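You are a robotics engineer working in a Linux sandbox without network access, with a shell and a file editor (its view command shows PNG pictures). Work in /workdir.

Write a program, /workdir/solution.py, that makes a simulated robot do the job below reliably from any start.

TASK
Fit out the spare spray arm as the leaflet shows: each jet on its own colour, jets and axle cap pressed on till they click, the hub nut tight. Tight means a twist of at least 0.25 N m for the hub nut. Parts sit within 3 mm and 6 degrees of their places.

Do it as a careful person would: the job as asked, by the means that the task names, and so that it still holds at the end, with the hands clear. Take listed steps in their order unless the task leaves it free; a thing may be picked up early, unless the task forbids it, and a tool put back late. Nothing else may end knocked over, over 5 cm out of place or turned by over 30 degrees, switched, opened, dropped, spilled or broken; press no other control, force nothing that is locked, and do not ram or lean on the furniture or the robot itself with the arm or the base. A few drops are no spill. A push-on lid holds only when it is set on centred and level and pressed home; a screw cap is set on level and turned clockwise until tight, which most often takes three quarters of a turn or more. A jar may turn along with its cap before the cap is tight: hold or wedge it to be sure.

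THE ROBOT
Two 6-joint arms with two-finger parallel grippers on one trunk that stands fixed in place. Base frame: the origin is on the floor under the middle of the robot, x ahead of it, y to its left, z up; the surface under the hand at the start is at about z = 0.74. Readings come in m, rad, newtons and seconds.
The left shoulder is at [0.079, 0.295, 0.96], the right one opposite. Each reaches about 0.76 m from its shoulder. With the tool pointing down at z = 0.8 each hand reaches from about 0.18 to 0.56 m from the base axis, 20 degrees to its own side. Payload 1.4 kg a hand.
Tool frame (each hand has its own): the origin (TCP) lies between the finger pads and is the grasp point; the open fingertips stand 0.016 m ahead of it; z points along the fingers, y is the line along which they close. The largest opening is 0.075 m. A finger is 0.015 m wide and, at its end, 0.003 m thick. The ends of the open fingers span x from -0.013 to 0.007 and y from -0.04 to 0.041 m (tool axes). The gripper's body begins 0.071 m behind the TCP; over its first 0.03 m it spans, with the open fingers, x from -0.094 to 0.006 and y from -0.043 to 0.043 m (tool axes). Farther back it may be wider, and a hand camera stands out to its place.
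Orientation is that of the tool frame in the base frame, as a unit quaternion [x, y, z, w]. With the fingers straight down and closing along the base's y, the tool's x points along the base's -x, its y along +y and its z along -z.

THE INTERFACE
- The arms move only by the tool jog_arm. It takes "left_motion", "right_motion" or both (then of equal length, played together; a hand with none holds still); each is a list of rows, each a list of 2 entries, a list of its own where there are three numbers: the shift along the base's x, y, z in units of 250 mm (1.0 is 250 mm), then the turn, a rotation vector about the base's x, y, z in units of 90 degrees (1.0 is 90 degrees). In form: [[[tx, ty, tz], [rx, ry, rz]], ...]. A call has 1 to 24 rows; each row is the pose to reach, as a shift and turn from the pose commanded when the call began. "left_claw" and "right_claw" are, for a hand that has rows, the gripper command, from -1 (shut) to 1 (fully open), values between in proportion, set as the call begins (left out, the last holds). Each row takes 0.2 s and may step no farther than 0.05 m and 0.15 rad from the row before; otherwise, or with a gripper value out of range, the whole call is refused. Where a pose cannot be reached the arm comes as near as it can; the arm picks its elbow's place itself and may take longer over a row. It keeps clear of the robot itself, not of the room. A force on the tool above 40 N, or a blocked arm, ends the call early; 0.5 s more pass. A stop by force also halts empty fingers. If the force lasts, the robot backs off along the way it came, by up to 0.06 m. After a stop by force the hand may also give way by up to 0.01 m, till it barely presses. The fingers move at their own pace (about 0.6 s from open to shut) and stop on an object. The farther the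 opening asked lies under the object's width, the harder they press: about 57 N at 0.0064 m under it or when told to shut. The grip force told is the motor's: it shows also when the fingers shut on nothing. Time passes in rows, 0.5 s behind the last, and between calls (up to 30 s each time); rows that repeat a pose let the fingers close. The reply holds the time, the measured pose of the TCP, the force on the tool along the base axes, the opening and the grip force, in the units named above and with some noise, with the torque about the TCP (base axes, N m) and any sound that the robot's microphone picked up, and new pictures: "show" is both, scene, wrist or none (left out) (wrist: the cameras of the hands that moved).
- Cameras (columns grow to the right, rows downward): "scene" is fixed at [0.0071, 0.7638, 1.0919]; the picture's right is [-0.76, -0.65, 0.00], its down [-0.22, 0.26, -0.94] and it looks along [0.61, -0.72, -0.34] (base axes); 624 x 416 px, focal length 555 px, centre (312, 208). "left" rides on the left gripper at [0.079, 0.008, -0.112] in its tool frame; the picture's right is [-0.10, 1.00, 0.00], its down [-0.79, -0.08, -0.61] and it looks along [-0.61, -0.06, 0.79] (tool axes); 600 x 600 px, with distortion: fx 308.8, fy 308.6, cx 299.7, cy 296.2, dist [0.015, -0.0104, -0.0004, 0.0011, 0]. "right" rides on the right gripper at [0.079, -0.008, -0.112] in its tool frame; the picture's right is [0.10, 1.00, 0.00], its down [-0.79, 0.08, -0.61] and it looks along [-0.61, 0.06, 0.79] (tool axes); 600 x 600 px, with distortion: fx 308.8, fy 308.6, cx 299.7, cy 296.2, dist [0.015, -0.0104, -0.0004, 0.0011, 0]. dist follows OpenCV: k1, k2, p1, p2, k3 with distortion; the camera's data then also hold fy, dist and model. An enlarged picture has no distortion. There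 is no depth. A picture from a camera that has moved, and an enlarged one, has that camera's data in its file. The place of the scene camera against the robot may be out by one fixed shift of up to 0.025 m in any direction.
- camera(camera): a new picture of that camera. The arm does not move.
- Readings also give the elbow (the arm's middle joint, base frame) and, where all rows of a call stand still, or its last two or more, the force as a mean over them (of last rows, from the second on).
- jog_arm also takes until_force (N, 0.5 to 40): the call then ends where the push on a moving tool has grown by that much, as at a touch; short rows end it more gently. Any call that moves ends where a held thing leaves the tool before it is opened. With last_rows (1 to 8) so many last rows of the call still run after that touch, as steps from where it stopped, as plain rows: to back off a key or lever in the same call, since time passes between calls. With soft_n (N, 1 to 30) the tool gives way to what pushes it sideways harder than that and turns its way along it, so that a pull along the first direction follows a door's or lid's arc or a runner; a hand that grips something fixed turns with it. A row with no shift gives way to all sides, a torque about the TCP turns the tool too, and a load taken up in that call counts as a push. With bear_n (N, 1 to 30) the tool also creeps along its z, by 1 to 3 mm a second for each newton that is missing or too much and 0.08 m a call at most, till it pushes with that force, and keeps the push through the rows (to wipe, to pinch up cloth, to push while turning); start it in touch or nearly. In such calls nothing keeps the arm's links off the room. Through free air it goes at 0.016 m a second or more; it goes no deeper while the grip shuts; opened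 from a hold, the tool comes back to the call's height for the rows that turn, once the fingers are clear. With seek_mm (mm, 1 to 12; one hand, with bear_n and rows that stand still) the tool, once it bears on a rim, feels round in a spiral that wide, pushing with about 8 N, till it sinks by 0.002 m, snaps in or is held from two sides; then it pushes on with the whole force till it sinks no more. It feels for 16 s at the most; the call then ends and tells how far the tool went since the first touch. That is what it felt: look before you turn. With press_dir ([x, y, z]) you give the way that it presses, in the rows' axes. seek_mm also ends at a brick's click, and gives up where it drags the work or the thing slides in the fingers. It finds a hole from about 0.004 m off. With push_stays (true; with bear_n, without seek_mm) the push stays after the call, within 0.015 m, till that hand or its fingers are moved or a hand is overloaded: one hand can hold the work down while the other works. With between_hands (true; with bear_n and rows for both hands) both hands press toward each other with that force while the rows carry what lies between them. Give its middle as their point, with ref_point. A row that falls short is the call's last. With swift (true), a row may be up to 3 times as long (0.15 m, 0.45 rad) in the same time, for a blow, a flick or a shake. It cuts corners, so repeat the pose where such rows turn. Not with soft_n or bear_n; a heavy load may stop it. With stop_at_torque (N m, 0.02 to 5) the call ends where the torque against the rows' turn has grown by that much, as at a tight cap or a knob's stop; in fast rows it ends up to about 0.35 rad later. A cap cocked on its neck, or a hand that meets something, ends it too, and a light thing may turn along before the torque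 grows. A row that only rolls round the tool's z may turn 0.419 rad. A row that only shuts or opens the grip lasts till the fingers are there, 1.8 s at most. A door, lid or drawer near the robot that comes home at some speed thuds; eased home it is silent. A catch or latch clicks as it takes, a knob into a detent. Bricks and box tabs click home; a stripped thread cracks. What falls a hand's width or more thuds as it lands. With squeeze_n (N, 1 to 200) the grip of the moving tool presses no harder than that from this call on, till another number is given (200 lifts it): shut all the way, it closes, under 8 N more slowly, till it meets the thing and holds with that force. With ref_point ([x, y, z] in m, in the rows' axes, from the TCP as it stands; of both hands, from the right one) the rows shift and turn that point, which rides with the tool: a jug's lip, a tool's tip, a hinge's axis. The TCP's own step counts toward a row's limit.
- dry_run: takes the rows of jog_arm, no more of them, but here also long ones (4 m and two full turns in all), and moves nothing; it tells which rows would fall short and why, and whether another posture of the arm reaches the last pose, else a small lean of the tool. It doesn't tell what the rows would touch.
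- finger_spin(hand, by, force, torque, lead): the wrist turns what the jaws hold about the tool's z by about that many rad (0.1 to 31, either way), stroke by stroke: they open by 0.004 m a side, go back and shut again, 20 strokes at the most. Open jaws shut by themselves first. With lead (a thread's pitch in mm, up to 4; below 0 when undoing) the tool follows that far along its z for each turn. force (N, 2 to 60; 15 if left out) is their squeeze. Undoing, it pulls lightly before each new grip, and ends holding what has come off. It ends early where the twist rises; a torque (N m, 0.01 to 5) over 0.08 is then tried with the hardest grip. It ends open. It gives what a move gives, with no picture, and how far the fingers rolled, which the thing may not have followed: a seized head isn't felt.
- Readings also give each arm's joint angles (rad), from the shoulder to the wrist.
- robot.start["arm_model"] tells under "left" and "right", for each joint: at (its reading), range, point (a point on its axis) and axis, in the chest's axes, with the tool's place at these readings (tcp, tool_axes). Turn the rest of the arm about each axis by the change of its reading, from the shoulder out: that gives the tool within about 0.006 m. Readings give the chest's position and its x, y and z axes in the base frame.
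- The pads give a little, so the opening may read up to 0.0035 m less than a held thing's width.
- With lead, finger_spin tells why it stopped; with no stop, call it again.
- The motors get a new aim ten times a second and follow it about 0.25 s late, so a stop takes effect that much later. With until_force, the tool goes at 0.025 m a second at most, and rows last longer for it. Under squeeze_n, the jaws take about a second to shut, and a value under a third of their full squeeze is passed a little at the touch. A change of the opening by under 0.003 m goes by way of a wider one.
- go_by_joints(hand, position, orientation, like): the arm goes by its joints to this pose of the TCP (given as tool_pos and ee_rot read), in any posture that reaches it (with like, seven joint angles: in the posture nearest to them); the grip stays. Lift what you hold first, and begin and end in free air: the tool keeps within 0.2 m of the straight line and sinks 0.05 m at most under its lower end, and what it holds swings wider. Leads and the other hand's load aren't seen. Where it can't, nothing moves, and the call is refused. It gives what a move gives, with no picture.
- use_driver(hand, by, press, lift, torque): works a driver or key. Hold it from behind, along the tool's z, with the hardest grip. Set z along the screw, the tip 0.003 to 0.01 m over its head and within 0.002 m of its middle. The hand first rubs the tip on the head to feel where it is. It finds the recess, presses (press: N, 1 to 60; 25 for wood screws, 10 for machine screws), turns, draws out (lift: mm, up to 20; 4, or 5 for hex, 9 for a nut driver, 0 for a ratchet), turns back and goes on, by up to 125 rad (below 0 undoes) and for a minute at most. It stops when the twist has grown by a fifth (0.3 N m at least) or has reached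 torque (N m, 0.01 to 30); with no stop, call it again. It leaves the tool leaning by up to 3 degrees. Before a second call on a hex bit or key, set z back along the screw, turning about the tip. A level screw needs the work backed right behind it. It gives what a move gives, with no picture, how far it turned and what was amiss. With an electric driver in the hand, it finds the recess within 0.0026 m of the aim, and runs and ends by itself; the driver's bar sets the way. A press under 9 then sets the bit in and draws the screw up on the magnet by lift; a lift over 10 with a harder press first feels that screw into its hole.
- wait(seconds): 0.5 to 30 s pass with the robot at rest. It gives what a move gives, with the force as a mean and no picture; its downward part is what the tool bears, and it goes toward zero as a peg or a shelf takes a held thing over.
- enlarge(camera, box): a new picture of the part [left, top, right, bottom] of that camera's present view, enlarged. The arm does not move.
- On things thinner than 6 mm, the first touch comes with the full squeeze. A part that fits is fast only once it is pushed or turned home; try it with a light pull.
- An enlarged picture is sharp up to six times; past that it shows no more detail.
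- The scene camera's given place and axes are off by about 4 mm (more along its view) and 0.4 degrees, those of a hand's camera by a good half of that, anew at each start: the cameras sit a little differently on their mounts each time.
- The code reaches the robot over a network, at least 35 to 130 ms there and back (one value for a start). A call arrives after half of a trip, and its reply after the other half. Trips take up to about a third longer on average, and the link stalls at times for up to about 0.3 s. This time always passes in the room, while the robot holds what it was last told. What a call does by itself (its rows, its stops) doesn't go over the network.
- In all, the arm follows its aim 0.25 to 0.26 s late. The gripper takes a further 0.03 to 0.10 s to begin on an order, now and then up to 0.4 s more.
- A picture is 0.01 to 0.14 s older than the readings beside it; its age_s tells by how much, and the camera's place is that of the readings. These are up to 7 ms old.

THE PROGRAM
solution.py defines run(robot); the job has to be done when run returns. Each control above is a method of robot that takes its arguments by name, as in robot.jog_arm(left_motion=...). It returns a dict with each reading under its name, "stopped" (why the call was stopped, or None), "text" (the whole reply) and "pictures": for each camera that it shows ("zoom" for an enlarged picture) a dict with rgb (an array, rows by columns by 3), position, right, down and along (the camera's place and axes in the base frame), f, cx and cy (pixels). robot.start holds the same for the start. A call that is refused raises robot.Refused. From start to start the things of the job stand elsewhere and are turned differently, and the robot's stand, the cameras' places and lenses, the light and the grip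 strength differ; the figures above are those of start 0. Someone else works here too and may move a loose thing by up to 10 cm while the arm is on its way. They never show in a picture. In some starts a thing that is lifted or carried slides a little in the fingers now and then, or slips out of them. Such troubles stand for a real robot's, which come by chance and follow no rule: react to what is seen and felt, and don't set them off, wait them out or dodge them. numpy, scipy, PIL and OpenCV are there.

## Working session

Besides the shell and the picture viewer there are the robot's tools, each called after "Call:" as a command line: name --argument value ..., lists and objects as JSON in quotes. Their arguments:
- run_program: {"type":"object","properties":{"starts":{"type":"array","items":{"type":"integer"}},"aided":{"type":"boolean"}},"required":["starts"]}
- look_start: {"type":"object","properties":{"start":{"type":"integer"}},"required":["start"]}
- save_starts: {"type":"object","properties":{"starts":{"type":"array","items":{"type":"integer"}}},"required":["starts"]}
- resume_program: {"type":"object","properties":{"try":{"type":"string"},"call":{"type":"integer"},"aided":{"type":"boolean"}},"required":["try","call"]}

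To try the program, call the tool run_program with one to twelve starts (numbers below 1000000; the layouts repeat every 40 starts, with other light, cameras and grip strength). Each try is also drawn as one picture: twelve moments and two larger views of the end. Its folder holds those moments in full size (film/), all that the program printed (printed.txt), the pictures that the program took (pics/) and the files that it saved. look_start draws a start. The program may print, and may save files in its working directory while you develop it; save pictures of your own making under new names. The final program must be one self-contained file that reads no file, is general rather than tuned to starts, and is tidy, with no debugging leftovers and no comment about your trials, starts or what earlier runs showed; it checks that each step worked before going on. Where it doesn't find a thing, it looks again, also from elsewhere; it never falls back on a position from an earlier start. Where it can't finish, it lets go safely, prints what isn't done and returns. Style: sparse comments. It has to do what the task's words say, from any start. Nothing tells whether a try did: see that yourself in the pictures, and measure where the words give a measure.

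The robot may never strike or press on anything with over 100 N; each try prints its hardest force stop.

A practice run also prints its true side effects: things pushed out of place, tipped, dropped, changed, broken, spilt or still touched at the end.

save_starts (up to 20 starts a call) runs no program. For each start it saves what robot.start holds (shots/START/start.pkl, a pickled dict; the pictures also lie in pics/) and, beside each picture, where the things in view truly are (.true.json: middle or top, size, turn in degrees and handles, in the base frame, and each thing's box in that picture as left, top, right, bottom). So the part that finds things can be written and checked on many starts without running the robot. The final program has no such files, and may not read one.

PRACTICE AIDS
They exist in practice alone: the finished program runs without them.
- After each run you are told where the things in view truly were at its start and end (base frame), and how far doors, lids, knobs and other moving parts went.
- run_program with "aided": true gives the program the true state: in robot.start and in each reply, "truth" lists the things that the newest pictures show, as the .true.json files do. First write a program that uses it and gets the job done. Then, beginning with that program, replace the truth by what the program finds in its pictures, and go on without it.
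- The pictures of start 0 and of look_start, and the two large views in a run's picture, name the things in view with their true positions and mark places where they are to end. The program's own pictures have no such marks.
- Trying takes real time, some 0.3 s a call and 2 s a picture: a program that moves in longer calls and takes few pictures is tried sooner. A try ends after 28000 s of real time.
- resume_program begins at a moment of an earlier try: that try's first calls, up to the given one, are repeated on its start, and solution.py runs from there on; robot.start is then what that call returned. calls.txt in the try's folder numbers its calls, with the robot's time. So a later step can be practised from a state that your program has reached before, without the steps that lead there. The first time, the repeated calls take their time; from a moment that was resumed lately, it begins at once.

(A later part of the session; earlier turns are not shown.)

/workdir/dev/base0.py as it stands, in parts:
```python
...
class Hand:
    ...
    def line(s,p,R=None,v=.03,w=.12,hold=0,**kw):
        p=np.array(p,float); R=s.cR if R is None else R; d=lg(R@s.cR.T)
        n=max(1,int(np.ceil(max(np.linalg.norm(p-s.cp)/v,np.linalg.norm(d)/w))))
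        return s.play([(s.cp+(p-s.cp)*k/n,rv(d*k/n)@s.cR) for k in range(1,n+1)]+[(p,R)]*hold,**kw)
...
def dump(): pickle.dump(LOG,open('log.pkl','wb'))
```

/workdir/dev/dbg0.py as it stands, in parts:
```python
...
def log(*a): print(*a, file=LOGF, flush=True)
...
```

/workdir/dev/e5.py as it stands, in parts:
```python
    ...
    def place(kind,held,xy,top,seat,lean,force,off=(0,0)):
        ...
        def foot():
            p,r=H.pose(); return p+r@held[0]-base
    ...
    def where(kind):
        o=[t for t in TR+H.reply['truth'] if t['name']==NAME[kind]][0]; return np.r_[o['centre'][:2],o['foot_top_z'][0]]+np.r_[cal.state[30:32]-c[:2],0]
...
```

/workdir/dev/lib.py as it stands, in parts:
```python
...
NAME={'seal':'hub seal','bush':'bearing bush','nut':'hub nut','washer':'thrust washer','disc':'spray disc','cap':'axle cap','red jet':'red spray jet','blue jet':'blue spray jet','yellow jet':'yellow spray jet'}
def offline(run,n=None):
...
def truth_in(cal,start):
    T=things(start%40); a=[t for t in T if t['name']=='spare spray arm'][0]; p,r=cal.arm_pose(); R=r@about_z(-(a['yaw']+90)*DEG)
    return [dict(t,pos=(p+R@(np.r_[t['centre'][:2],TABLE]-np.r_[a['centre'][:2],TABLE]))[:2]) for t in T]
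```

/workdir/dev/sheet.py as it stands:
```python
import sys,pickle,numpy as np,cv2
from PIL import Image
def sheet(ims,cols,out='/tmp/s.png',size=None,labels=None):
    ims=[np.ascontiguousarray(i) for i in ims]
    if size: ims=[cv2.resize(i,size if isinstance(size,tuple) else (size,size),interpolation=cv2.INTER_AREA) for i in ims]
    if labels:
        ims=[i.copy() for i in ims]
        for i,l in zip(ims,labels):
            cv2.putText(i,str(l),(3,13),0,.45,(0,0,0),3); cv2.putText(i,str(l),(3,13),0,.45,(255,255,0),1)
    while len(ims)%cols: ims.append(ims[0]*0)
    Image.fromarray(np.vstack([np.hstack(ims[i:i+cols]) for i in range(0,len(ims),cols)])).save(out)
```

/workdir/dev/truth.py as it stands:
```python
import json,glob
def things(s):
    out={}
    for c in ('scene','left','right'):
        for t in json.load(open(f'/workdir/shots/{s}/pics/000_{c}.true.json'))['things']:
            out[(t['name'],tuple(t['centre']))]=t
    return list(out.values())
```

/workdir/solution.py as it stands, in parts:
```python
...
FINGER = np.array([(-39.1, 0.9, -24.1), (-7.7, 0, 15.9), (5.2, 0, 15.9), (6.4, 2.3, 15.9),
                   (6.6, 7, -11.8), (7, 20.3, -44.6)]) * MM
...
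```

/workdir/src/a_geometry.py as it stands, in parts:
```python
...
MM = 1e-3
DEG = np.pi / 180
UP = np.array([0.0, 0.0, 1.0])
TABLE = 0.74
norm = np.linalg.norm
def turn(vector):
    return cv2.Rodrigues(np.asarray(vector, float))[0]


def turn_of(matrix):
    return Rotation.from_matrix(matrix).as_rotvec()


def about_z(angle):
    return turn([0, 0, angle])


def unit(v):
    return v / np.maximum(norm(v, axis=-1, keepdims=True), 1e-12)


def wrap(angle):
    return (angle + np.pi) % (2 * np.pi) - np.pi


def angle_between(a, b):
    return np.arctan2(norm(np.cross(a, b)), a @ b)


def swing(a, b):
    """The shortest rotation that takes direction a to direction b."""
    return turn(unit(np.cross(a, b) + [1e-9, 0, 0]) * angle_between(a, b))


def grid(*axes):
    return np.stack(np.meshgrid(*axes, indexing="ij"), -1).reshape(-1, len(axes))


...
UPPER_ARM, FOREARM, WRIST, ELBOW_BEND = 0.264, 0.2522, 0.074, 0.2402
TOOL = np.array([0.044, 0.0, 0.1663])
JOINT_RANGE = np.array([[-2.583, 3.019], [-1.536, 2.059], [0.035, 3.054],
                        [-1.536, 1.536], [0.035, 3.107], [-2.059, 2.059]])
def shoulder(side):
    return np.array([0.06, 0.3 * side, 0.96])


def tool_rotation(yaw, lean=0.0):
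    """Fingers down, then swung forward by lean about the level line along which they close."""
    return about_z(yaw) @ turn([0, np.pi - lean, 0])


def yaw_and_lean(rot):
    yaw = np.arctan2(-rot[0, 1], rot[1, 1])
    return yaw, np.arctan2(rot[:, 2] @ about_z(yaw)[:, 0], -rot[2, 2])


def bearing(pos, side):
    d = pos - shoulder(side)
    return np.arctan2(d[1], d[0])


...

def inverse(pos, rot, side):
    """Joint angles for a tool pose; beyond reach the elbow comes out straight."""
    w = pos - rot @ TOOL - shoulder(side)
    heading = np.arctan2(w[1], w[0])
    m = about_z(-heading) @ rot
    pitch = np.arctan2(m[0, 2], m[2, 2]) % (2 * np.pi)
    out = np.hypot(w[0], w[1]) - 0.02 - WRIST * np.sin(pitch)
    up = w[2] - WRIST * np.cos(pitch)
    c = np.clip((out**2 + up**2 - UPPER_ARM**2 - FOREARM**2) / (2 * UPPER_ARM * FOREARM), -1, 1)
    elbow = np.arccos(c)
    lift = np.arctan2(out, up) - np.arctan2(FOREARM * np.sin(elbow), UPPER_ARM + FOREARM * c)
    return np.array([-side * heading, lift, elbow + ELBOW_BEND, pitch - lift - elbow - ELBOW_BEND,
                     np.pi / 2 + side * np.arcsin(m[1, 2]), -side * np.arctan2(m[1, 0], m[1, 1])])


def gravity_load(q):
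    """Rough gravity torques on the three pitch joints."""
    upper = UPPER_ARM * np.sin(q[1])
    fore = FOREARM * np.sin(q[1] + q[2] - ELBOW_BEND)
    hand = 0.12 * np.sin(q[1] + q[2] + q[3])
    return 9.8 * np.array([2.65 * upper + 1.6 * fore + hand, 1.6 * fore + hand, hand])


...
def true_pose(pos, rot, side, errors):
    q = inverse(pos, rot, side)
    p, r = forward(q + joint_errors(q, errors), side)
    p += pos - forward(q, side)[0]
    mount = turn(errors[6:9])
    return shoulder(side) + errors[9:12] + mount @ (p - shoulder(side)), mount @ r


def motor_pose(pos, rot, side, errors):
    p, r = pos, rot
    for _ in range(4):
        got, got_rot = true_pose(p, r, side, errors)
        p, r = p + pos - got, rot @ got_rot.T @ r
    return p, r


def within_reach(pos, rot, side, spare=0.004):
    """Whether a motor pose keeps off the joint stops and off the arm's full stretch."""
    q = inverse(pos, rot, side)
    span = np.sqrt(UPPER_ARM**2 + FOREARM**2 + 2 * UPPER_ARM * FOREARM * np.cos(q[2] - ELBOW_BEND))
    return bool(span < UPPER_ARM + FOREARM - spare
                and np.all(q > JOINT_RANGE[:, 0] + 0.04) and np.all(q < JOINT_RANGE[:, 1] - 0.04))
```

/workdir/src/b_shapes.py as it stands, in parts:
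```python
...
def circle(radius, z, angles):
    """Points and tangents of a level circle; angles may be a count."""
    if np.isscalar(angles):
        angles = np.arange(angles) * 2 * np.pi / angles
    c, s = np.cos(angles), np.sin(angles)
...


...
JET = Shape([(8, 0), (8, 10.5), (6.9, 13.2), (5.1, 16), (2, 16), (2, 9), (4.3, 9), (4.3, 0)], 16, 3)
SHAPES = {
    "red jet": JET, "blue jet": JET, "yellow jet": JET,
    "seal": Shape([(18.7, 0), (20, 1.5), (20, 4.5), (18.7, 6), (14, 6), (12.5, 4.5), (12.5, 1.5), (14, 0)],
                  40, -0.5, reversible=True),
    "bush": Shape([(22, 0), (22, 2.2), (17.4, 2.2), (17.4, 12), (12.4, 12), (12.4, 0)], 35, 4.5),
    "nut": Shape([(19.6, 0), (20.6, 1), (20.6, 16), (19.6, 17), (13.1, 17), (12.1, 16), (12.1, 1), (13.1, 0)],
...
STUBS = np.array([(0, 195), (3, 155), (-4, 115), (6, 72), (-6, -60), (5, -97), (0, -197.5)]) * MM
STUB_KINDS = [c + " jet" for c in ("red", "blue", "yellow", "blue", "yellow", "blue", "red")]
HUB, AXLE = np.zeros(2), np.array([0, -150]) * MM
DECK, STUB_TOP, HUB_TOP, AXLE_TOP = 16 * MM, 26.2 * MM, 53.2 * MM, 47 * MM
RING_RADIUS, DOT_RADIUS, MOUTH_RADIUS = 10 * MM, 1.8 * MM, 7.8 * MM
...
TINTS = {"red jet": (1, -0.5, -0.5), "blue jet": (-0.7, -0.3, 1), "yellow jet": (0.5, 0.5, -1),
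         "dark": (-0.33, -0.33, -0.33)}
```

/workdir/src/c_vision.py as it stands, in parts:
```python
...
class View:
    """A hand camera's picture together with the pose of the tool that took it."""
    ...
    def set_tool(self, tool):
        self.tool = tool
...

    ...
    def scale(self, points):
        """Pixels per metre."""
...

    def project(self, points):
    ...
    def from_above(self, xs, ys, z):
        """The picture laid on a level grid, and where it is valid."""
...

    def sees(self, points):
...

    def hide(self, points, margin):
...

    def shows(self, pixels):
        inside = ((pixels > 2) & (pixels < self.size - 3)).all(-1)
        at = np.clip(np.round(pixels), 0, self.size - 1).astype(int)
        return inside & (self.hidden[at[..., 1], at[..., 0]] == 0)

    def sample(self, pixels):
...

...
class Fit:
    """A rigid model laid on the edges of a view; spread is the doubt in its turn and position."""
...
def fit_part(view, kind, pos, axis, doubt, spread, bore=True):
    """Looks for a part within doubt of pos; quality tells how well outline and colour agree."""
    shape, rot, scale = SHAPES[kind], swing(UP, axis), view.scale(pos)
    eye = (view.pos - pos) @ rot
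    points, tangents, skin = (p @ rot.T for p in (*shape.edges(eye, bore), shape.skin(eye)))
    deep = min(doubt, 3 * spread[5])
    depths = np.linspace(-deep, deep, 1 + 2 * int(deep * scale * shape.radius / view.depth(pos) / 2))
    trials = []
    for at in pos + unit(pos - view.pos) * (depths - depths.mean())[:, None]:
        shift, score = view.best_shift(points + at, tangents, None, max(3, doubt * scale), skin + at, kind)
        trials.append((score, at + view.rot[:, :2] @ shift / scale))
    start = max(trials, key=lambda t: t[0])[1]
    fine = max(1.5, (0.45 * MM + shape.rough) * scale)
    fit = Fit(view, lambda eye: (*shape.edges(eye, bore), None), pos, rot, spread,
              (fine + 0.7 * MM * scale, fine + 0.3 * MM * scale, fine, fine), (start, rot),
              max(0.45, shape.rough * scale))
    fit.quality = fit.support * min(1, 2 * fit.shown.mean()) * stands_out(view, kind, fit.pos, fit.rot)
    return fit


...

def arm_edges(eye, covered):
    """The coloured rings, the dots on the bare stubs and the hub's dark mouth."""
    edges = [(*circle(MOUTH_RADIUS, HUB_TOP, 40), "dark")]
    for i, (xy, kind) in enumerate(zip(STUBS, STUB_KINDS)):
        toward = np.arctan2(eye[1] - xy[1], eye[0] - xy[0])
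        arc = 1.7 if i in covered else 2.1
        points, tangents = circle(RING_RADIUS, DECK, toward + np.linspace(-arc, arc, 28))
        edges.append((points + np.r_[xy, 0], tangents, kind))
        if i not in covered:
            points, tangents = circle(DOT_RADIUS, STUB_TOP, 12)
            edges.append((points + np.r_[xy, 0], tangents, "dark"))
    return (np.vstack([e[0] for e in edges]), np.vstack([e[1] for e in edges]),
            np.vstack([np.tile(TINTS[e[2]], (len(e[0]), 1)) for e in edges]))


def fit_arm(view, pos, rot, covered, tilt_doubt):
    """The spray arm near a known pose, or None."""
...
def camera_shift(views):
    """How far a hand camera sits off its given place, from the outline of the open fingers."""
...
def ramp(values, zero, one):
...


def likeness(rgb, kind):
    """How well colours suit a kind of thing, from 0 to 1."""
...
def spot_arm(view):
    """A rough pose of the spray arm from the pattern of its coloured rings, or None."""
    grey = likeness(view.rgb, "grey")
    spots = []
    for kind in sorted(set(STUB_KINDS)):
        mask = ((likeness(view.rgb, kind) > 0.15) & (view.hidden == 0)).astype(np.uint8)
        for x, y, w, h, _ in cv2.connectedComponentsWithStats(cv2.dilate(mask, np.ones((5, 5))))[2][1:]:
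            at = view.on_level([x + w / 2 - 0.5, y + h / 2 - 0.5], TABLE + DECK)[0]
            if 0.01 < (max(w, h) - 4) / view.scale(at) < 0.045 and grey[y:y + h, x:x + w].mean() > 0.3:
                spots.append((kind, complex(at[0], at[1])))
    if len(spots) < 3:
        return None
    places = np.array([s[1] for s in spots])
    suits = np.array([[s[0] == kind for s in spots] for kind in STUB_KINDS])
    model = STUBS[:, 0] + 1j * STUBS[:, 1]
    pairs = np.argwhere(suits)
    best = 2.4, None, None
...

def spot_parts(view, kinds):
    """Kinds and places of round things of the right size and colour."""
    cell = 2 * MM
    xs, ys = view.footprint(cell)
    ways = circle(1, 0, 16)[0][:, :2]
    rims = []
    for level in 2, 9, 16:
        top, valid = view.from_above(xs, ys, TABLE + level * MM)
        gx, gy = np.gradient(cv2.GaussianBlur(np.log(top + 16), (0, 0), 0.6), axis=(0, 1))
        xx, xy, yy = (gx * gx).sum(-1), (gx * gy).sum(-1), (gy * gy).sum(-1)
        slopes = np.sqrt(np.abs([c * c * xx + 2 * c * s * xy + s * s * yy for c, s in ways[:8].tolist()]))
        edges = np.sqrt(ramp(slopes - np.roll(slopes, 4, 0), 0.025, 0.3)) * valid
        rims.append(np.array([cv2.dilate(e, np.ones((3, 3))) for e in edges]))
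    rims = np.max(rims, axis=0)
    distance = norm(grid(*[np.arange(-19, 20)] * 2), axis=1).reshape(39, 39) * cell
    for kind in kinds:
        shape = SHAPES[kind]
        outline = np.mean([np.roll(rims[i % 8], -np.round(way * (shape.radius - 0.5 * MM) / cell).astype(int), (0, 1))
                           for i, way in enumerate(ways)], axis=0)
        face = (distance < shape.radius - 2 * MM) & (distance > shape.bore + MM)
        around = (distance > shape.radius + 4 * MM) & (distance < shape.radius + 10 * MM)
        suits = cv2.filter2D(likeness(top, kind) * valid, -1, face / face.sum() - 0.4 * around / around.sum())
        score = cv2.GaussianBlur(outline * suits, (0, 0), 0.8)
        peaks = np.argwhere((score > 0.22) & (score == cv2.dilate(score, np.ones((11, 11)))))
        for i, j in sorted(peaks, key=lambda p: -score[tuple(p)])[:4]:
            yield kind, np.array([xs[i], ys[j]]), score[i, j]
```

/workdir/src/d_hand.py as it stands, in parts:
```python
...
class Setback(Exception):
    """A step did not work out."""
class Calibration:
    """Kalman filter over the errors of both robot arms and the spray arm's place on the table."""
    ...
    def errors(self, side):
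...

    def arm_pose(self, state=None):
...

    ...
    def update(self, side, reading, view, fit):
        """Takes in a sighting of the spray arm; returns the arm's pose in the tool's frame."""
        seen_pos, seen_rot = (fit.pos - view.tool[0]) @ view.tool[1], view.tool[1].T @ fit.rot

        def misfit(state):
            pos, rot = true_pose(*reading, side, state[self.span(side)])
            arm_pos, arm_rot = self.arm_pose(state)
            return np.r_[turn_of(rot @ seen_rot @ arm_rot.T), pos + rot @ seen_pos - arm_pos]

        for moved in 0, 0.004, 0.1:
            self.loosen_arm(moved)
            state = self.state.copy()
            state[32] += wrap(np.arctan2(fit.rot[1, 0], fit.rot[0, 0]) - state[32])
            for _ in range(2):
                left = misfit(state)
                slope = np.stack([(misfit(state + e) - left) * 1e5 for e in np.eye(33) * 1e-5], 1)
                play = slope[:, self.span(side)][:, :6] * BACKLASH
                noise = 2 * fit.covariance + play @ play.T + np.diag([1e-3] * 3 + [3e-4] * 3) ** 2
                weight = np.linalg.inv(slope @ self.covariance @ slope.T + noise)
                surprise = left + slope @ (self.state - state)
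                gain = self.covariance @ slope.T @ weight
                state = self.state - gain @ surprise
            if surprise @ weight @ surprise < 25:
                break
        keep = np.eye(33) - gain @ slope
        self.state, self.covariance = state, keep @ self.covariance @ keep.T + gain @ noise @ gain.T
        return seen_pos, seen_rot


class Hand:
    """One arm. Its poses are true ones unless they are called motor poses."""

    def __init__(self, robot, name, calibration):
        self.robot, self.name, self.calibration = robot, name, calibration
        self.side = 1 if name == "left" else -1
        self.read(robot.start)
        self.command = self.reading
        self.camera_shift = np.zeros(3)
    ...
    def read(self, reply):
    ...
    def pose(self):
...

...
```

View /tmp/s.png

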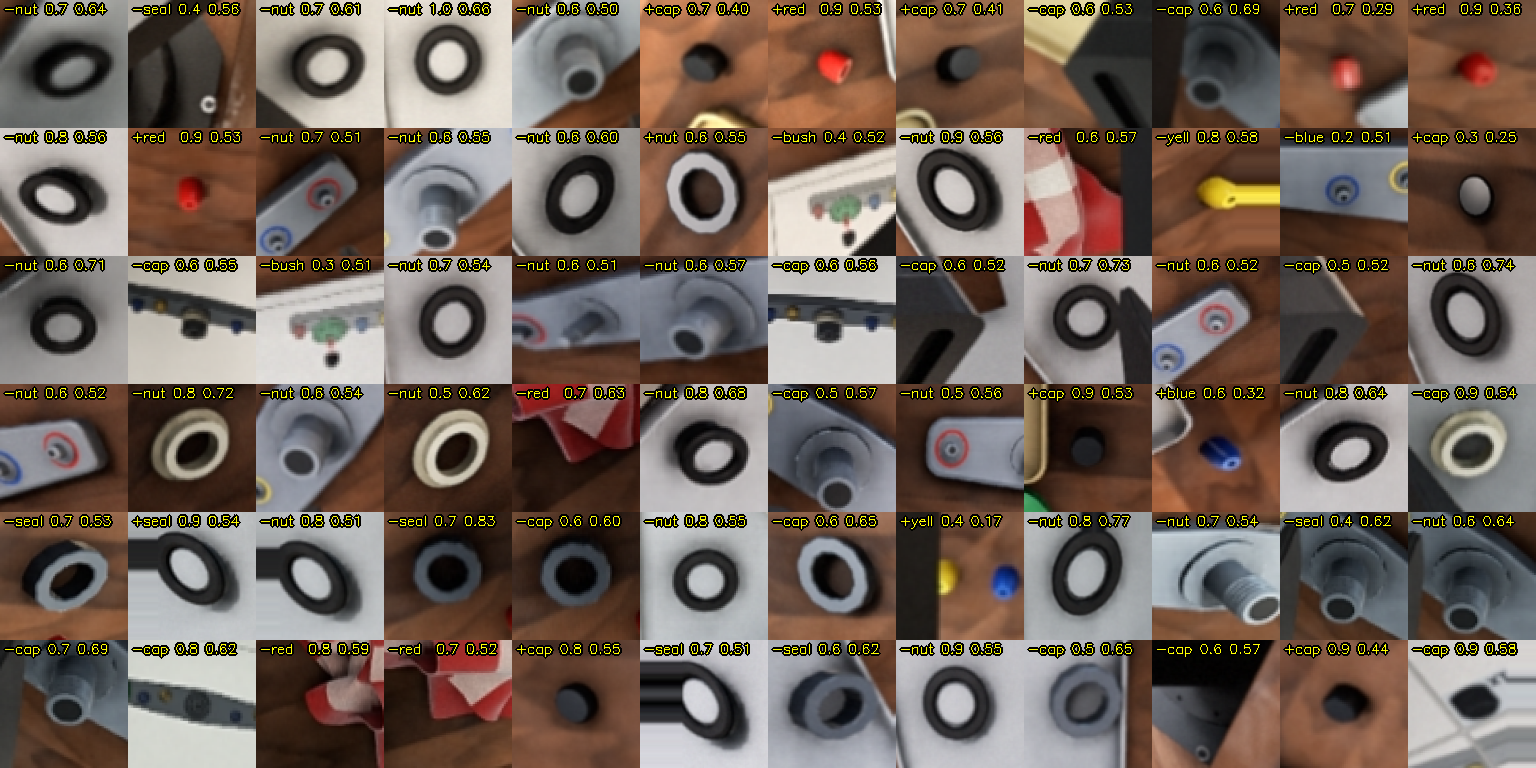

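```bash
cd /workdir && python3 - <<'E'
p='src/c_vision.py'; s=open(p).read()
a=s.index('    fit.quality = fit.support * min(1, 2'); b=s.index('def arm_edges')
s=s[:a]+'''    fit.quality = (0.3 + 0.7 * fit.support) * stands_out(view, kind, fit.pos, fit.rot)
    return fit


def stands_out(view, kind, pos, rot):
    """How far a part's place has its colour and differs from what lies around it, from 0 to 1."""
    shape = SHAPES[kind]
    skin = view.project(shape.skin((view.pos - pos) @ rot) @ rot.T + pos)
    hull, ways = view.project(shape.hull(pos, rot[:, 2])), circle(1, 0, 32)[0][:, :2]
    outline, step = hull[(hull @ ways.T).argmax(0)], ways * (1.2 + 1.2 * MM * view.scale(pos))
    shown = view.shows(outline + step) & view.shows(outline - step)
    if shown.sum() < 8 or not view.shows(skin).any():
        return 0.0
    inner, outer = view.sample(outline - step)[shown], view.sample(outline + step)[shown]
    differs = 1 - likeness(outer, kind)
    if kind in ("seal", "bush", "nut", "cap"):
        differs = ramp(norm(np.log((inner + 8) / (outer + 8)), axis=1), 0.08, 0.25)
    colour = likeness(view.sample(skin)[view.shows(skin)], kind).mean()
    return ramp(colour, 0.05, 0.6) * ramp(differs.mean(), 0.3, 0.9) * min(1, 0.5 + shown.mean())


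'''+s[b:]
s=s.replace('''yield kind, np.array([xs[i], ys[j]]), score[i, j]''','''yield kind, np.array([xs[i], ys[j]])''')
s=s.replace('''def spot_parts(view, kinds):
    """Kinds and places of round things of the right size and colour."""''','''def spot_parts(view, allowed):
    """Kinds and places of round things of the right size and colour."""''').replace("    for kind in kinds:\n        shape = SHAPES[kind]\n","    zone = allowed(grid(xs, ys)).reshape(len(xs), len(ys))\n    for kind, shape in SHAPES.items():\n").replace("score = cv2.GaussianBlur(outline * suits, (0, 0), 0.8)","score = cv2.GaussianBlur(outline * suits, (0, 0), 0.8) * zone")
open(p,'w').write(s)
E
cat > src/e_bench.py <<'E'
# ---------------------------------------------------------------- the bench

CELL = 2 * MM
MAP_X, MAP_Y = np.arange(0, 0.95, CELL), np.arange(-0.85, 0.85, CELL)
TRAY_HALF, TRAY_RIM, TRAY_FLOOR, PEDESTAL = np.array([0.15, 0.08]), 15 * MM, 4 * MM, 12 * MM
ARM_OUTLINE = np.array([(-15, -213), (15, -213), (29, 0), (15, 213), (-15, 213), (-29, 0)]) * MM
ROBOT_FRONT = 0.125


def cells(points):
    at = np.round((points[..., :2] - [MAP_X[0], MAP_Y[0]]) / CELL).astype(int)
    return at[..., 0].clip(0, len(MAP_X) - 1), at[..., 1].clip(0, len(MAP_Y) - 1)


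def paint(heights, points, height):
    """Raises a map to height under the hull of the points."""
    hull = cv2.convexHull(np.stack(cells(points)[::-1], 1).astype(np.int32))
    np.maximum(heights, cv2.fillConvexPoly(0 * heights, hull, float(height)), out=heights)


def disc_kernel(radius):
    return cv2.getStructuringElement(cv2.MORPH_ELLIPSE, (2 * round(radius / CELL) + 1,) * 2)


def placed(outline, pose, z=0.0):
    return np.c_[outline, np.full(len(outline), z)] @ pose[1].T + pose[0]


def tray_corners(grow):
    return (TRAY_HALF + grow) * [(1, 1), (-1, 1), (-1, -1), (1, -1)]


def tray_edges(grow=0.0):
    corners, t = tray_corners(grow), np.linspace(0.1, 0.9, 16)[:, None, None]
    sides = np.roll(corners, -1, 0) - corners
    flat = np.zeros(3), np.eye(3)
    return (placed((corners + t * sides).reshape(-1, 2), flat, TRAY_RIM - MM),
            placed(unit(sides + 0 * t).reshape(-1, 2), flat), np.tile(TINTS["tray"], (64, 1)))


class Part:
    """A loose part: where its foot is, which way its axis points, and how sure the sighting was."""

    def __init__(self, kind, pos, axis=UP, weight=1.0):
        self.kind, self.shape, self.pos, self.axis, self.weight = kind, SHAPES[kind], pos, axis, weight

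    def middle(self):
        return self.pos + self.axis * self.shape.height / 2

    def overlaps(self, other):
        return norm((self.middle() - other.middle())[:2]) < 0.9 * (self.shape.radius + other.shape.radius)


class Seat:
    """A place on the spray arm: the part goes on at height top and ends with its foot at height foot."""

    def __init__(self, kind, xy, top, foot):
        self.kind, self.shape, self.xy, self.top, self.foot = kind, SHAPES[kind], xy, top, foot * MM
        self.clicks = kind == "cap" or self.shape is JET
        self.filled = False

    def point(self, arm, z):
        return arm[0] + arm[1] @ np.r_[self.xy, z]


class Bench:
    """What is known of the things on the table."""

    def __init__(self, calibration):
        self.calibration = calibration
        self.seats = [Seat(kind, xy, STUB_TOP, 18) for kind, xy in zip(STUB_KINDS, STUBS)] + [
            Seat("seal", HUB, HUB_TOP, 20), Seat("bush", HUB, HUB_TOP, 26), Seat("nut", HUB, HUB_TOP, 47),
            Seat("washer", AXLE, AXLE_TOP, 18), Seat("disc", AXLE, AXLE_TOP, 23), Seat("cap", AXLE, AXLE_TOP, 38)]
        self.parts, self.trays = [], []
        self.clutter = np.zeros((len(MAP_X), len(MAP_Y)), np.float32)
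        self.bare = self.clutter == 0

    def covered_stubs(self):
        return {i for i in range(len(STUBS)) if self.seats[i].filled}

    def chart(self, views):
        """Maps the bare wood, the trays, the other things in the way and the parts."""
        self.bare, seen = self.bare & False, self.bare & False
        for view in views:
            top, valid = view.from_above(MAP_X, MAP_Y, TABLE)
            self.bare |= valid & (cv2.blur(likeness(top, "wood"), (3, 3)) > 0.6)
            seen |= valid
        self.trays = [tray for tray in (self.find_tray(seen, side) for side in (1, -1)) if tray]
        for view in views:
            self.refit_trays(view)
        known = self.bare.astype(np.float32)
        for tray in self.trays:
            paint(known, placed(tray_corners(0.008), tray), 1)
        arm = self.calibration.arm_pose()
        paint(known, placed(ARM_OUTLINE * [1.5, 1.03], arm), 1)
        self.clutter[:], self.parts = 0, []
        other = cv2.morphologyEx((known == 0).astype(np.uint8), cv2.MORPH_OPEN, disc_kernel(0.012))
        depth = cv2.distanceTransform(other, cv2.DIST_L2, 5) * CELL
        self.crowded = cv2.dilate((depth > 0.04).astype(np.uint8), disc_kernel(0.03)) > 0
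        sightings = [part for view in views for part in self.sightings(view)]
        for part in sightings:
            same = [p for p in sightings if p.kind == part.kind and p.overlaps(part)]
            best = max(same, key=lambda p: p.weight * p.scale)
            self.parts.append(Part(part.kind, best.pos, UP, sum(sorted(p.weight for p in same)[-2:]) / 2))
        self.thin_out()
        for part in self.parts:
            if part.weight > 0.4:
                paint(known, part.pos + circle(part.shape.radius + 0.008, 0, 12)[0], 1)
        # Behind the spray arm stand the leaflet and the wall; elsewhere lie only low things.
        tallest = np.where(MAP_X > arm[0][0] + 0.13, 0.3, 0.06)[:, None]
        self.clutter[:] = np.minimum(0.02 + 2 * depth, tallest) * other * (known == 0)
        self.clutter[MAP_X < ROBOT_FRONT] = 0.19

    def find_tray(self, seen, side):
        evidence = np.where(self.bare, -1.0, seen)
        arm = self.calibration.arm_pose()[0]
        places = grid(np.arange(-0.2, 0.15, 0.004), side * np.arange(0.2, 0.52, 0.004), [0]) + arm
        best = 0.9, None
        for yaw in np.arange(-30, 31, 2) * DEG:
            inner, outer = (evidence[cells(places[:, None] + tray_edges(grow)[0] @ about_z(yaw).T)].mean(1)
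                            for grow in (-0.009, 0.005))
            score = inner - outer
            best = max(best, (score.max(), (places[score.argmax()], about_z(yaw))), key=lambda t: t[0])
        return best[1]

    def refit_trays(self, view):
        for i, (pos, rot) in enumerate(self.trays):
            reach = 6 * MM * min(view.scale(pos), 1800)
            fit = Fit(view, lambda eye: tray_edges(), pos, rot, [1e-5, 1e-5, 0.03, 0.005, 0.005, 1e-5],
                      (reach + 2, reach / 2 + 1.5, 2.5, 2), blur=0.7)
            if fit.agrees.sum() > 15 and fit.support > 0.6:
                self.trays[i] = fit.pos, fit.rot

    def in_tray(self, pos):
        return any(np.all(np.abs((pos[:2] - p[:2]) @ r[:2, :2]) < TRAY_HALF) for p, r in self.trays)

    def floor(self, pos):
        return TABLE + TRAY_FLOOR * self.in_tray(pos)

    def rests(self, kind, pos):
        """The heights at which a part's foot may rest there, the likeliest first."""
        return [TABLE + PEDESTAL] * (kind in ("seal", "washer") and self.in_tray(pos)) + [self.floor(pos)]

    def fixtures(self):
        """Point hulls of what stands up from the spray arm."""
        arm = self.calibration.arm_pose()
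        hulls = [seat.shape.hull(seat.point(arm, seat.foot), UP) for seat in self.seats if seat.filled]
        posts = [(xy, RING_RADIUS, DECK) for xy in STUBS] + [(xy, 4 * MM, STUB_TOP) for xy in STUBS]
        for xy, radius, top in posts + [(HUB, 23 * MM, 20 * MM), (HUB, 12 * MM, HUB_TOP), (AXLE, 5 * MM, AXLE_TOP)]:
            hulls.append(np.vstack([placed(circle(radius, 0, 12)[0][:, :2] + xy, arm, z) for z in (DECK, top)]))
        return hulls

    def sightings(self, view):
        hidden, view.hidden = view.hidden, view.hidden.copy()
        for hull in self.fixtures():
            if view.depth(hull).min() > 0.03:
                view.hide(hull, 3 * MM)
        parts = []
        for kind, xy in spot_parts(view, lambda points: ~self.crowded[cells(points)] & (points[:, 0] > ROBOT_FRONT)):
            z = self.rests(kind, xy)[0]
            fit = fit_part(view, kind, np.r_[xy, z], UP, 0.005, [0.01] * 5 + [0.002], z < TABLE + PEDESTAL)
            if fit.quality > 0.45:
                parts.append(Part(kind, fit.pos, UP, fit.quality**2))
                parts[-1].scale = view.scale(fit.pos) * fit.shown.mean() ** 2
        view.hidden = hidden
        return parts

    def thin_out(self):
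        """Of sightings in one place only the likeliest stays; a ring outranks what shows in its bore."""
        kept = []
        for part in sorted(self.parts, key=lambda p: -p.weight * (0.7 if p.kind == "cap" else 1)):
            if not any(part.overlaps(other) for other in kept):
                kept.append(part)
        self.parts = kept

    def heights(self, without=None):
        heights = self.clutter.copy()
        for tray in self.trays:
            outer, inner = placed(tray_corners(0), tray), placed(tray_corners(-0.005), tray)
            paint(heights, outer, TRAY_FLOOR)
            for i in range(4):
                paint(heights, np.vstack([outer[[i - 1, i]], inner[[i - 1, i]]]), TRAY_RIM)
        hulls = [part.shape.hull(part.pos, part.axis) for part in self.parts if part is not without]
        for hull in hulls + self.fixtures() + [placed(ARM_OUTLINE, self.calibration.arm_pose(), DECK)]:
            paint(heights, hull, hull[:, 2].max() - TABLE)
        return heights


E
python3 - <<'E'
p='/workdir/src/b_shapes.py'; s=open(p).read()
s=s.replace('"dark": (-0.33, -0.33, -0.33)}','"dark": (-0.33, -0.33, -0.33), "tray": (-1.2, 1.8, 0)}'); open(p,'w').write(s)
E
cat > /tmp/d2.py <<'E'
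import sys,time; sys.path.insert(0,'/workdir/dev')
from lib import *
ims=[]
for s in (13,25,33,6,2):
    vs,cal=offline(f'011_start{s}'); T=truth_in(cal,s); t0=time.time(); B=Bench(cal); B.chart(vs); t1=time.time(); H=B.heights(); t2=time.time()
    out=[]
    for p in B.parts:
        e=min([norm(t['pos']-p.pos[:2]) for t in T if t['name']==NAME[p.kind]]); out.append(f"{p.kind[:4]}:{p.weight:.2f}"+(f"({e*1e3:.0f})" if e<.015 else 'X'))
    print(s,round(t1-t0,1),round(t2-t1,2),' '.join(out),[(min([round(norm(t['pos']-p[:2])*1e3) for t in T if 'tray' in t['name']]),round(turn_of(r)[2]/DEG)) for p,r in B.trays])
    im=cv2.applyColorMap(np.uint8(np.sqrt(H/.3)*255),cv2.COLORMAP_TURBO)[...,::-1].copy(); im[B.crowded]//=2; ims.append(im[::-1,::-1])
sheet(ims,3,size=(510,285))
E
python3 /tmp/d2.py
```

```text
13 10.5 0.01 seal:1.00(3) blue:1.00(2) wash:0.91(1) nut:0.91(1) blue:0.86(1) disc:0.86(2) red :0.85(1) bush:0.84(3) yell:0.82(1) yell:0.78(1) blue:0.60(5) red :0.54(2) cap:0.46(2) seal:0.32X seal:0.29X nut:0.17X nut:0.14X nut:0.14X cap:0.20X nut:0.13X cap:0.19X nut:0.13X seal:0.13X cap:0.18X bush:0.12X red :0.12X seal:0.12X cap:0.15X nut:0.10X cap:0.13X cap:0.12X [(1, -1), (4, -1)]
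25 9.4 0.01 seal:1.00(3) disc:0.99(1) red :0.99(2) yell:0.98(1) blue:0.97(1) blue:0.96(2) yell:0.96(1) wash:0.91(1) blue:0.90(7) nut:0.89(1) bush:0.86(0) cap:0.98(8) red :0.55(4) nut:0.35X nut:0.31X cap:0.24X cap:0.23X seal:0.13X cap:0.16X red :0.11X seal:0.11X nut:0.11X cap:0.14X cap:0.13X cap:0.11X [(670, 0), (3, 0)]
33 9.5 0.01 seal:1.00(1) yell:0.98(1) red :0.95(1) blue:0.95(3) bush:0.95(2) red :0.94(1) nut:0.92(2) blue:0.91(0) wash:0.90(1) disc:0.90(2) yell:0.89(1) blue:0.79(3) cap:0.90(1) nut:0.33X nut:0.33X nut:0.25X cap:0.33X cap:0.26X bush:0.13X red :0.10X [(2, 0), (3, 0)]
6 9.8 0.01 blue:1.00(2) seal:1.00(1) disc:0.99(4) blue:0.98(2) red :0.98(2) blue:0.96(0) yell:0.93(1) nut:0.93(0) red :0.90(0) bush:0.89(6) wash:0.87(2) cap:0.93(2) yell:0.41(4) seal:0.31X nut:0.26X red :0.20X seal:0.17X seal:0.15X nut:0.14X nut:0.13X seal:0.12X nut:0.12X nut:0.12X bush:0.11X cap:0.15X cap:0.13X cap:0.12X cap:0.12X cap:0.12X cap:0.11X [(3, 0), (3, 1)]
2 9.1 0.01 seal:0.98(2) blue:0.98(2) red :0.96(2) disc:0.96(6) yell:0.91(1) yell:0.91(2) nut:0.87(1) wash:0.86X blue:0.85(6) bush:0.84(1) red :0.82(2) blue:0.75(2) cap:0.41(1) seal:0.25X bush:0.24X cap:0.34X cap:0.33X cap:0.29X cap:0.21X nut:0.14X nut:0.14X seal:0.13X red :0.12X seal:0.11X red :0.11X cap:0.14X cap:0.14X [(1, 1), (716, 8)]
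```

View /tmp/s.png

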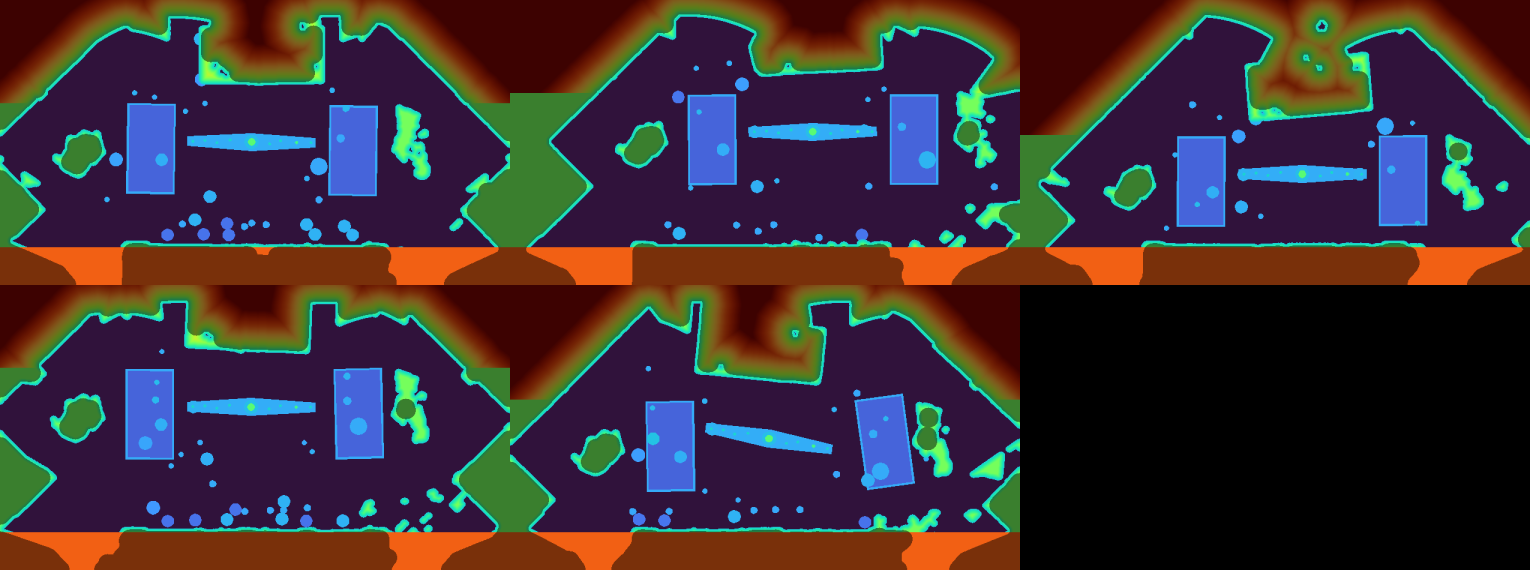

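```bash
cd /workdir && python3 - <<'E'
p='src/d_hand.py'; s=open(p).read()
head=s[:s.index('class Hand:')]
head=head.replace('''"""Takes in a sighting of the spray arm; returns the arm's pose in the tool's frame."""''','''"""Takes in a sighting of the spray arm; returns its pose as that hand now finds it."""''')
head=head.replace('''        return seen_pos, seen_rot
''','''        left = misfit(state)
        left -= 2 * fit.covariance @ np.linalg.solve(noise, left)
        pos, rot = self.arm_pose()
        return pos + left[3:], turn(left[:3]) @ rot
''')
open('src/e_hand.py','w').write(head+'''def grip_pose(spot, yaw, lean):
    """The tool's pose for a grip round the plumb line through spot, its lowest corner at that height."""
    rot = tool_rotation(yaw, lean)
    if lean >= 0:
        corner, short = FINGER[3] * [1, 0, 1], np.interp(lean / DEG, [0, 20, 35, 45], [6.9, 3.5, 1, 0])
    else:
        corner, short = FINGER[1], np.interp(lean / DEG, [-35, -20, 0], [0, -3.5, -7.2])
    return spot - about_z(yaw)[:, 0] * short * MM - rot @ corner, rot


def raised(pose, by):
    return pose[0] + UP * by, pose[1]


class Hand:
    """One arm. Its poses are true ones unless they are called motor poses."""

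    def __init__(self, robot, name, calibration):
        self.robot, self.name, self.calibration = robot, name, calibration
        self.side = 1 if name == "left" else -1
        self.sounds = ""
        self.read(robot.start)
        self.command = self.reading
        self.camera_shift = np.zeros(3)
        self.mounts = []
        self.load = None
        self.wide = self.view_of(robot.start["pictures"][name])

    def read(self, reply):
        def get(key):
            return np.array(reply[f"{self.name}_{key}"])

        self.reply = reply
        self.reading = get("tool_pos"), Rotation.from_quat(get("ee_rot")).as_matrix()
        self.force, self.moment = get("contact_force"), get("moment")
        self.gap = float(get("finger_gap"))
        self.sounds += " ".join(line for line in reply["text"].splitlines() if line.startswith("heard"))

    def pose(self):
        return true_pose(*self.reading, self.side, self.calibration.errors(self.side))

    def at(self, point):
        pos, rot = self.pose()
        return pos + rot @ point

    def motor(self, pos, rot):
        return motor_pose(pos, rot, self.side, self.calibration.errors(self.side))

    def reaches(self, pos, rot, spare=0.004):
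        return within_reach(*self.motor(pos, rot), self.side, spare)

    def distance(self, point):
        return norm((point - shoulder(self.side))[..., :2], axis=-1)

    def outline(self, gaps):
        """Points on the fingers, the gripper's body and its camera, in the tool's frame."""
        fingers = [(x, sign * (gap / 2 / MM + np.interp(z, [-45, -12, 16], [20, 7, 2.5])), z)
                   for z in (15.9, 11, 6, 0, -8, -16, -25, -35, -45) for gap in gaps for sign in (1, -1)
                   for x in np.linspace(-7.7 + 0.8 * (z - 15.9), 6.4, 7)]
        body = grid(np.linspace(-94, 8, 7), np.linspace(-45, 45, 7), [-68, -100])
        motor = grid([-76, -44, -12], [-32, 0, 32], [-135, -170, -200])
        pos, rot = self.mount()
        camera = (grid(*[np.linspace(-12.5, 12.5, 4)] * 3) - [0, 0, 12]) * MM @ rot.T + pos
        return np.vstack([np.vstack([fingers, body, motor]) * MM, camera])

    def carried(self):
        """The load in the base frame."""
        return Part(self.load.kind, self.at(self.load.pos), self.pose()[1] @ self.load.axis)

    def holds(self):
        return self.load is not None and self.gap > 0.6 * self.load.shape.width

    def view_of(self, picture):
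        pos, rot = self.reading
        axes = Rotation.from_matrix(np.array([picture[k] for k in ("right", "down", "along")]).T).as_matrix()
        self.mounts.append(np.r_[(picture["position"] - pos) @ rot, turn_of(rot.T @ axes)])
        self.reading = pos, axes @ self.mount()[1].T
        view = View(picture, self.pose(), self.mount(), self.gap)
        view.hand, view.reading = self, self.reading
        return view

    def mount(self):
        mount = np.median(self.mounts[:40], axis=0)
        return mount[:3] + self.camera_shift, turn(mount[3:])

    def correct(self, view):
        """Brings an older view up to the present calibration."""
        view.mount = self.mount()
        view.set_tool(true_pose(*view.reading, self.side, self.calibration.errors(self.side)))
        return view

    def look(self):
        return self.view_of(self.robot.camera(camera=self.name)["pictures"][self.name])

    def look_closely(self, point, radius):
        self.wide.set_tool(self.pose())
        half = int(np.clip(radius * self.wide.scale(point), 50, 200))
        middle = np.clip(self.wide.project(point), half, self.wide.size - half).astype(int)
        box = np.r_[middle - half, middle + half].tolist()
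        return self.view_of(self.robot.enlarge(camera=self.name, box=box)["pictures"]["zoom"])

    def rows(self, poses):
        return [[((p - self.command[0]) / 0.25).tolist(), (turn_of(r @ self.command[1].T) * 2 / np.pi).tolist()]
                for p, r in poses]

    def play(self, poses, opening=None, **options):
        """Runs through motor poses; returns why it was stopped, or None."""
        if opening is not None:
            options[self.name + "_claw"] = float(np.clip(opening / 0.0375 - 1, -1, 1))
        for i in range(0, len(poses), 24):
            batch = poses[i:i + 24]
            self.read(self.robot.jog_arm(**{self.name + "_motion": self.rows(batch)}, **options))
            stopped = self.reply["stopped"] or ("out of reach" if "out of reach" in self.reply["text"] else None)
            self.command = self.reading if stopped or "bear_n" in options else batch[-1]
            if stopped:
                return stopped
        return None

    def glide(self, goals, step=0.03, swivel=0.12, **options):
        """Straight moves from one motor pose to the next."""
        poses, (pos, rot) = [], self.command
        for goal in goals:
            shift, spin = goal[0] - pos, turn_of(goal[1] @ rot.T)
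            count = max(1, int(np.ceil(max(norm(shift) / step, norm(spin) / swivel))))
            poses += [(pos + shift * t, turn(spin * t) @ rot) for t in np.arange(1, count + 1) / count]
            pos, rot = goal
        return self.play(poses, **options)

    def go(self, *poses, **options):
        """Straight moves that begin in free air."""
        if (norm(self.reading[0] - self.command[0]) > 5 * MM
                or norm(turn_of(self.reading[1] @ self.command[1].T)) > 1.5 * DEG):
            self.command = self.reading
        stopped = self.glide([self.motor(*pose) for pose in poses], **options)
        self.check_load()
        if stopped and norm(self.pose()[0] - poses[-1][0]) > 6 * MM:
            raise Setback(f"the {self.name} hand was stopped: {stopped}")

    def check_load(self):
        if self.load and not self.holds():
            raise Setback(f"the {self.load.kind} is not in the fingers")

    def shift(self, by, **options):
        return self.glide([(self.command[0] + by, self.command[1])], **options)

    def grip(self, opening, **options):
        return self.play([self.command], opening, **options)

    def sag(self):
        """How far the tool is held up above its command."""
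        return self.reading[0][2] - self.command[0][2]

    def bears(self, force=7):
        return self.force[2] > force and self.sag() > 3 * MM or self.sag() > (2 + force) * MM

    def lower(self, point, goal, step, steer=0.6, force=7, until=None):
        """Sinks a point of the tool's frame to goal in short steps; False if it is held up before."""
        for _ in range(60):
            miss = goal - self.at(point)
            if miss[2] > -0.7 * MM or until and until():
                return True
            if self.bears(force) or self.shift(np.r_[steer * miss[:2].clip(-0.004, 0.004), max(miss[2], -step)]):
                break
        return False

    def ease_off(self):
        if self.sag() > 3 * MM:
            self.shift(UP * (1.2 * self.sag() - 2 * MM))

    def nearest_in_reach(self, pos, rot):
        outward = about_z(bearing(pos, self.side))[:, 0]
        for by in sorted(np.arange(-0.08, 0.0801, 0.005), key=abs):
            if self.reaches(pos + by * outward, rot, 0.001):
                return pos + by * outward, rot
        return pos, rot

    def route(self, goal, room):
        """Poses that lead up, over what is in the way and down to goal."""
        points = self.outline([max(self.gap, 0.03)])
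        if self.load:
            points = np.vstack([points, self.load.shape.hull(self.load.pos, self.load.axis)])
        ends = self.pose(), goal
        states = np.array([np.r_[pos, yaw_and_lean(rot)] for pos, rot in ends])
        for state in states:
            state[3] = bearing(state[:3], self.side) + wrap(state[3] - bearing(state[:3], self.side))
        change = states[1] - states[0]
        count = 2 + int(max(norm(change[:3]) / 0.027, norm(change[3:]) / 0.11))
        routes = []
        for bow in 0, 0.04, 0.08, 0.13:
            poses = []
            for t in np.linspace(0, 1, count):
                state = states[0] + t * change
                state[0] -= bow * np.sqrt(4 * t * (1 - t))
                state[0] = max(state[0], min(0.26, *states[:, 0] + np.array([t, 1 - t]) * count * 0.02))
                poses.append((state[:3], tool_rotation(*state[3:])))
            poses[-1] = goal
            clouds = [points @ rot.T + pos for pos, rot in poses]
            level = max(room.level_under(cloud) for cloud in clouds)
            lifts = [max(0, level - cloud[:, 2].min()) for cloud in clouds]
            costs = [room.cost(cloud + UP * lift) for cloud, lift in zip(clouds, lifts)]
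            routes.append((max(costs) + bow, [raised(pose, lift) for pose, lift in zip(poses, lifts)]))
            if max(costs) <= max(costs[0], costs[-1]):
                break
        return [self.nearest_in_reach(*pose) for pose in min(routes, key=lambda r: r[0])[1]] + [goal]

    def travel(self, goal, room, **options):
        self.go(*self.route(goal, room), **options)

    def clears_robot(self, goal, room):
        poses = self.route(goal, room)
        poses = [self.motor(*pose) for pose in poses[::-(1 + len(poses) // 24)][::-1]]
        return "robot" not in self.robot.dry_run(**{self.name + "_motion": self.rows(poses)})["text"]

    def vantage(self, point, height, room, aside=0.0):
        """A pose from which the camera has a clear view of a point on the table, or None."""
        yaw, points = bearing(point, self.side) + aside, self.outline([0.075])
        for slant, off_axis in grid([20, 28, 10, 36, 0, 44, -10, 52, -20], [14, 7]) * DEG:
            eye = point + height * (UP - np.tan(slant) * about_z(yaw)[:, 0])
            rot = tool_rotation(yaw, slant - off_axis)
            pos = eye - rot @ self.mount()[0]
            if min(eye[0], pos[0]) > 0.2 and self.reaches(pos, rot, 0.008) and not room.cost(points @ rot.T + pos):
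                return pos, rot
        return None

    def stances(self, spot, gaps, room, leans, yaws=None, rise=0.02, pose_of=grip_pose):
        """For each lean the best way to stand at spot, as (cost, yaw, lean), the best first."""
        heading, points = bearing(spot, self.side), self.outline(gaps)
        yaws = heading + np.arange(-110, 111, 10) * DEG if yaws is None else np.array(yaws)
        turns = np.array([about_z(yaw).T for yaw in yaws])
        found = []
        for lean in leans:
            pos, rot = pose_of(spot, 0, lean)
            costs = (room.cost((points @ rot.T + pos - spot) @ turns + spot)
                     + 0.4 * wrap(yaws - 0.7 * heading) ** 2 + 4 * (lean - 8 * DEG) ** 2)
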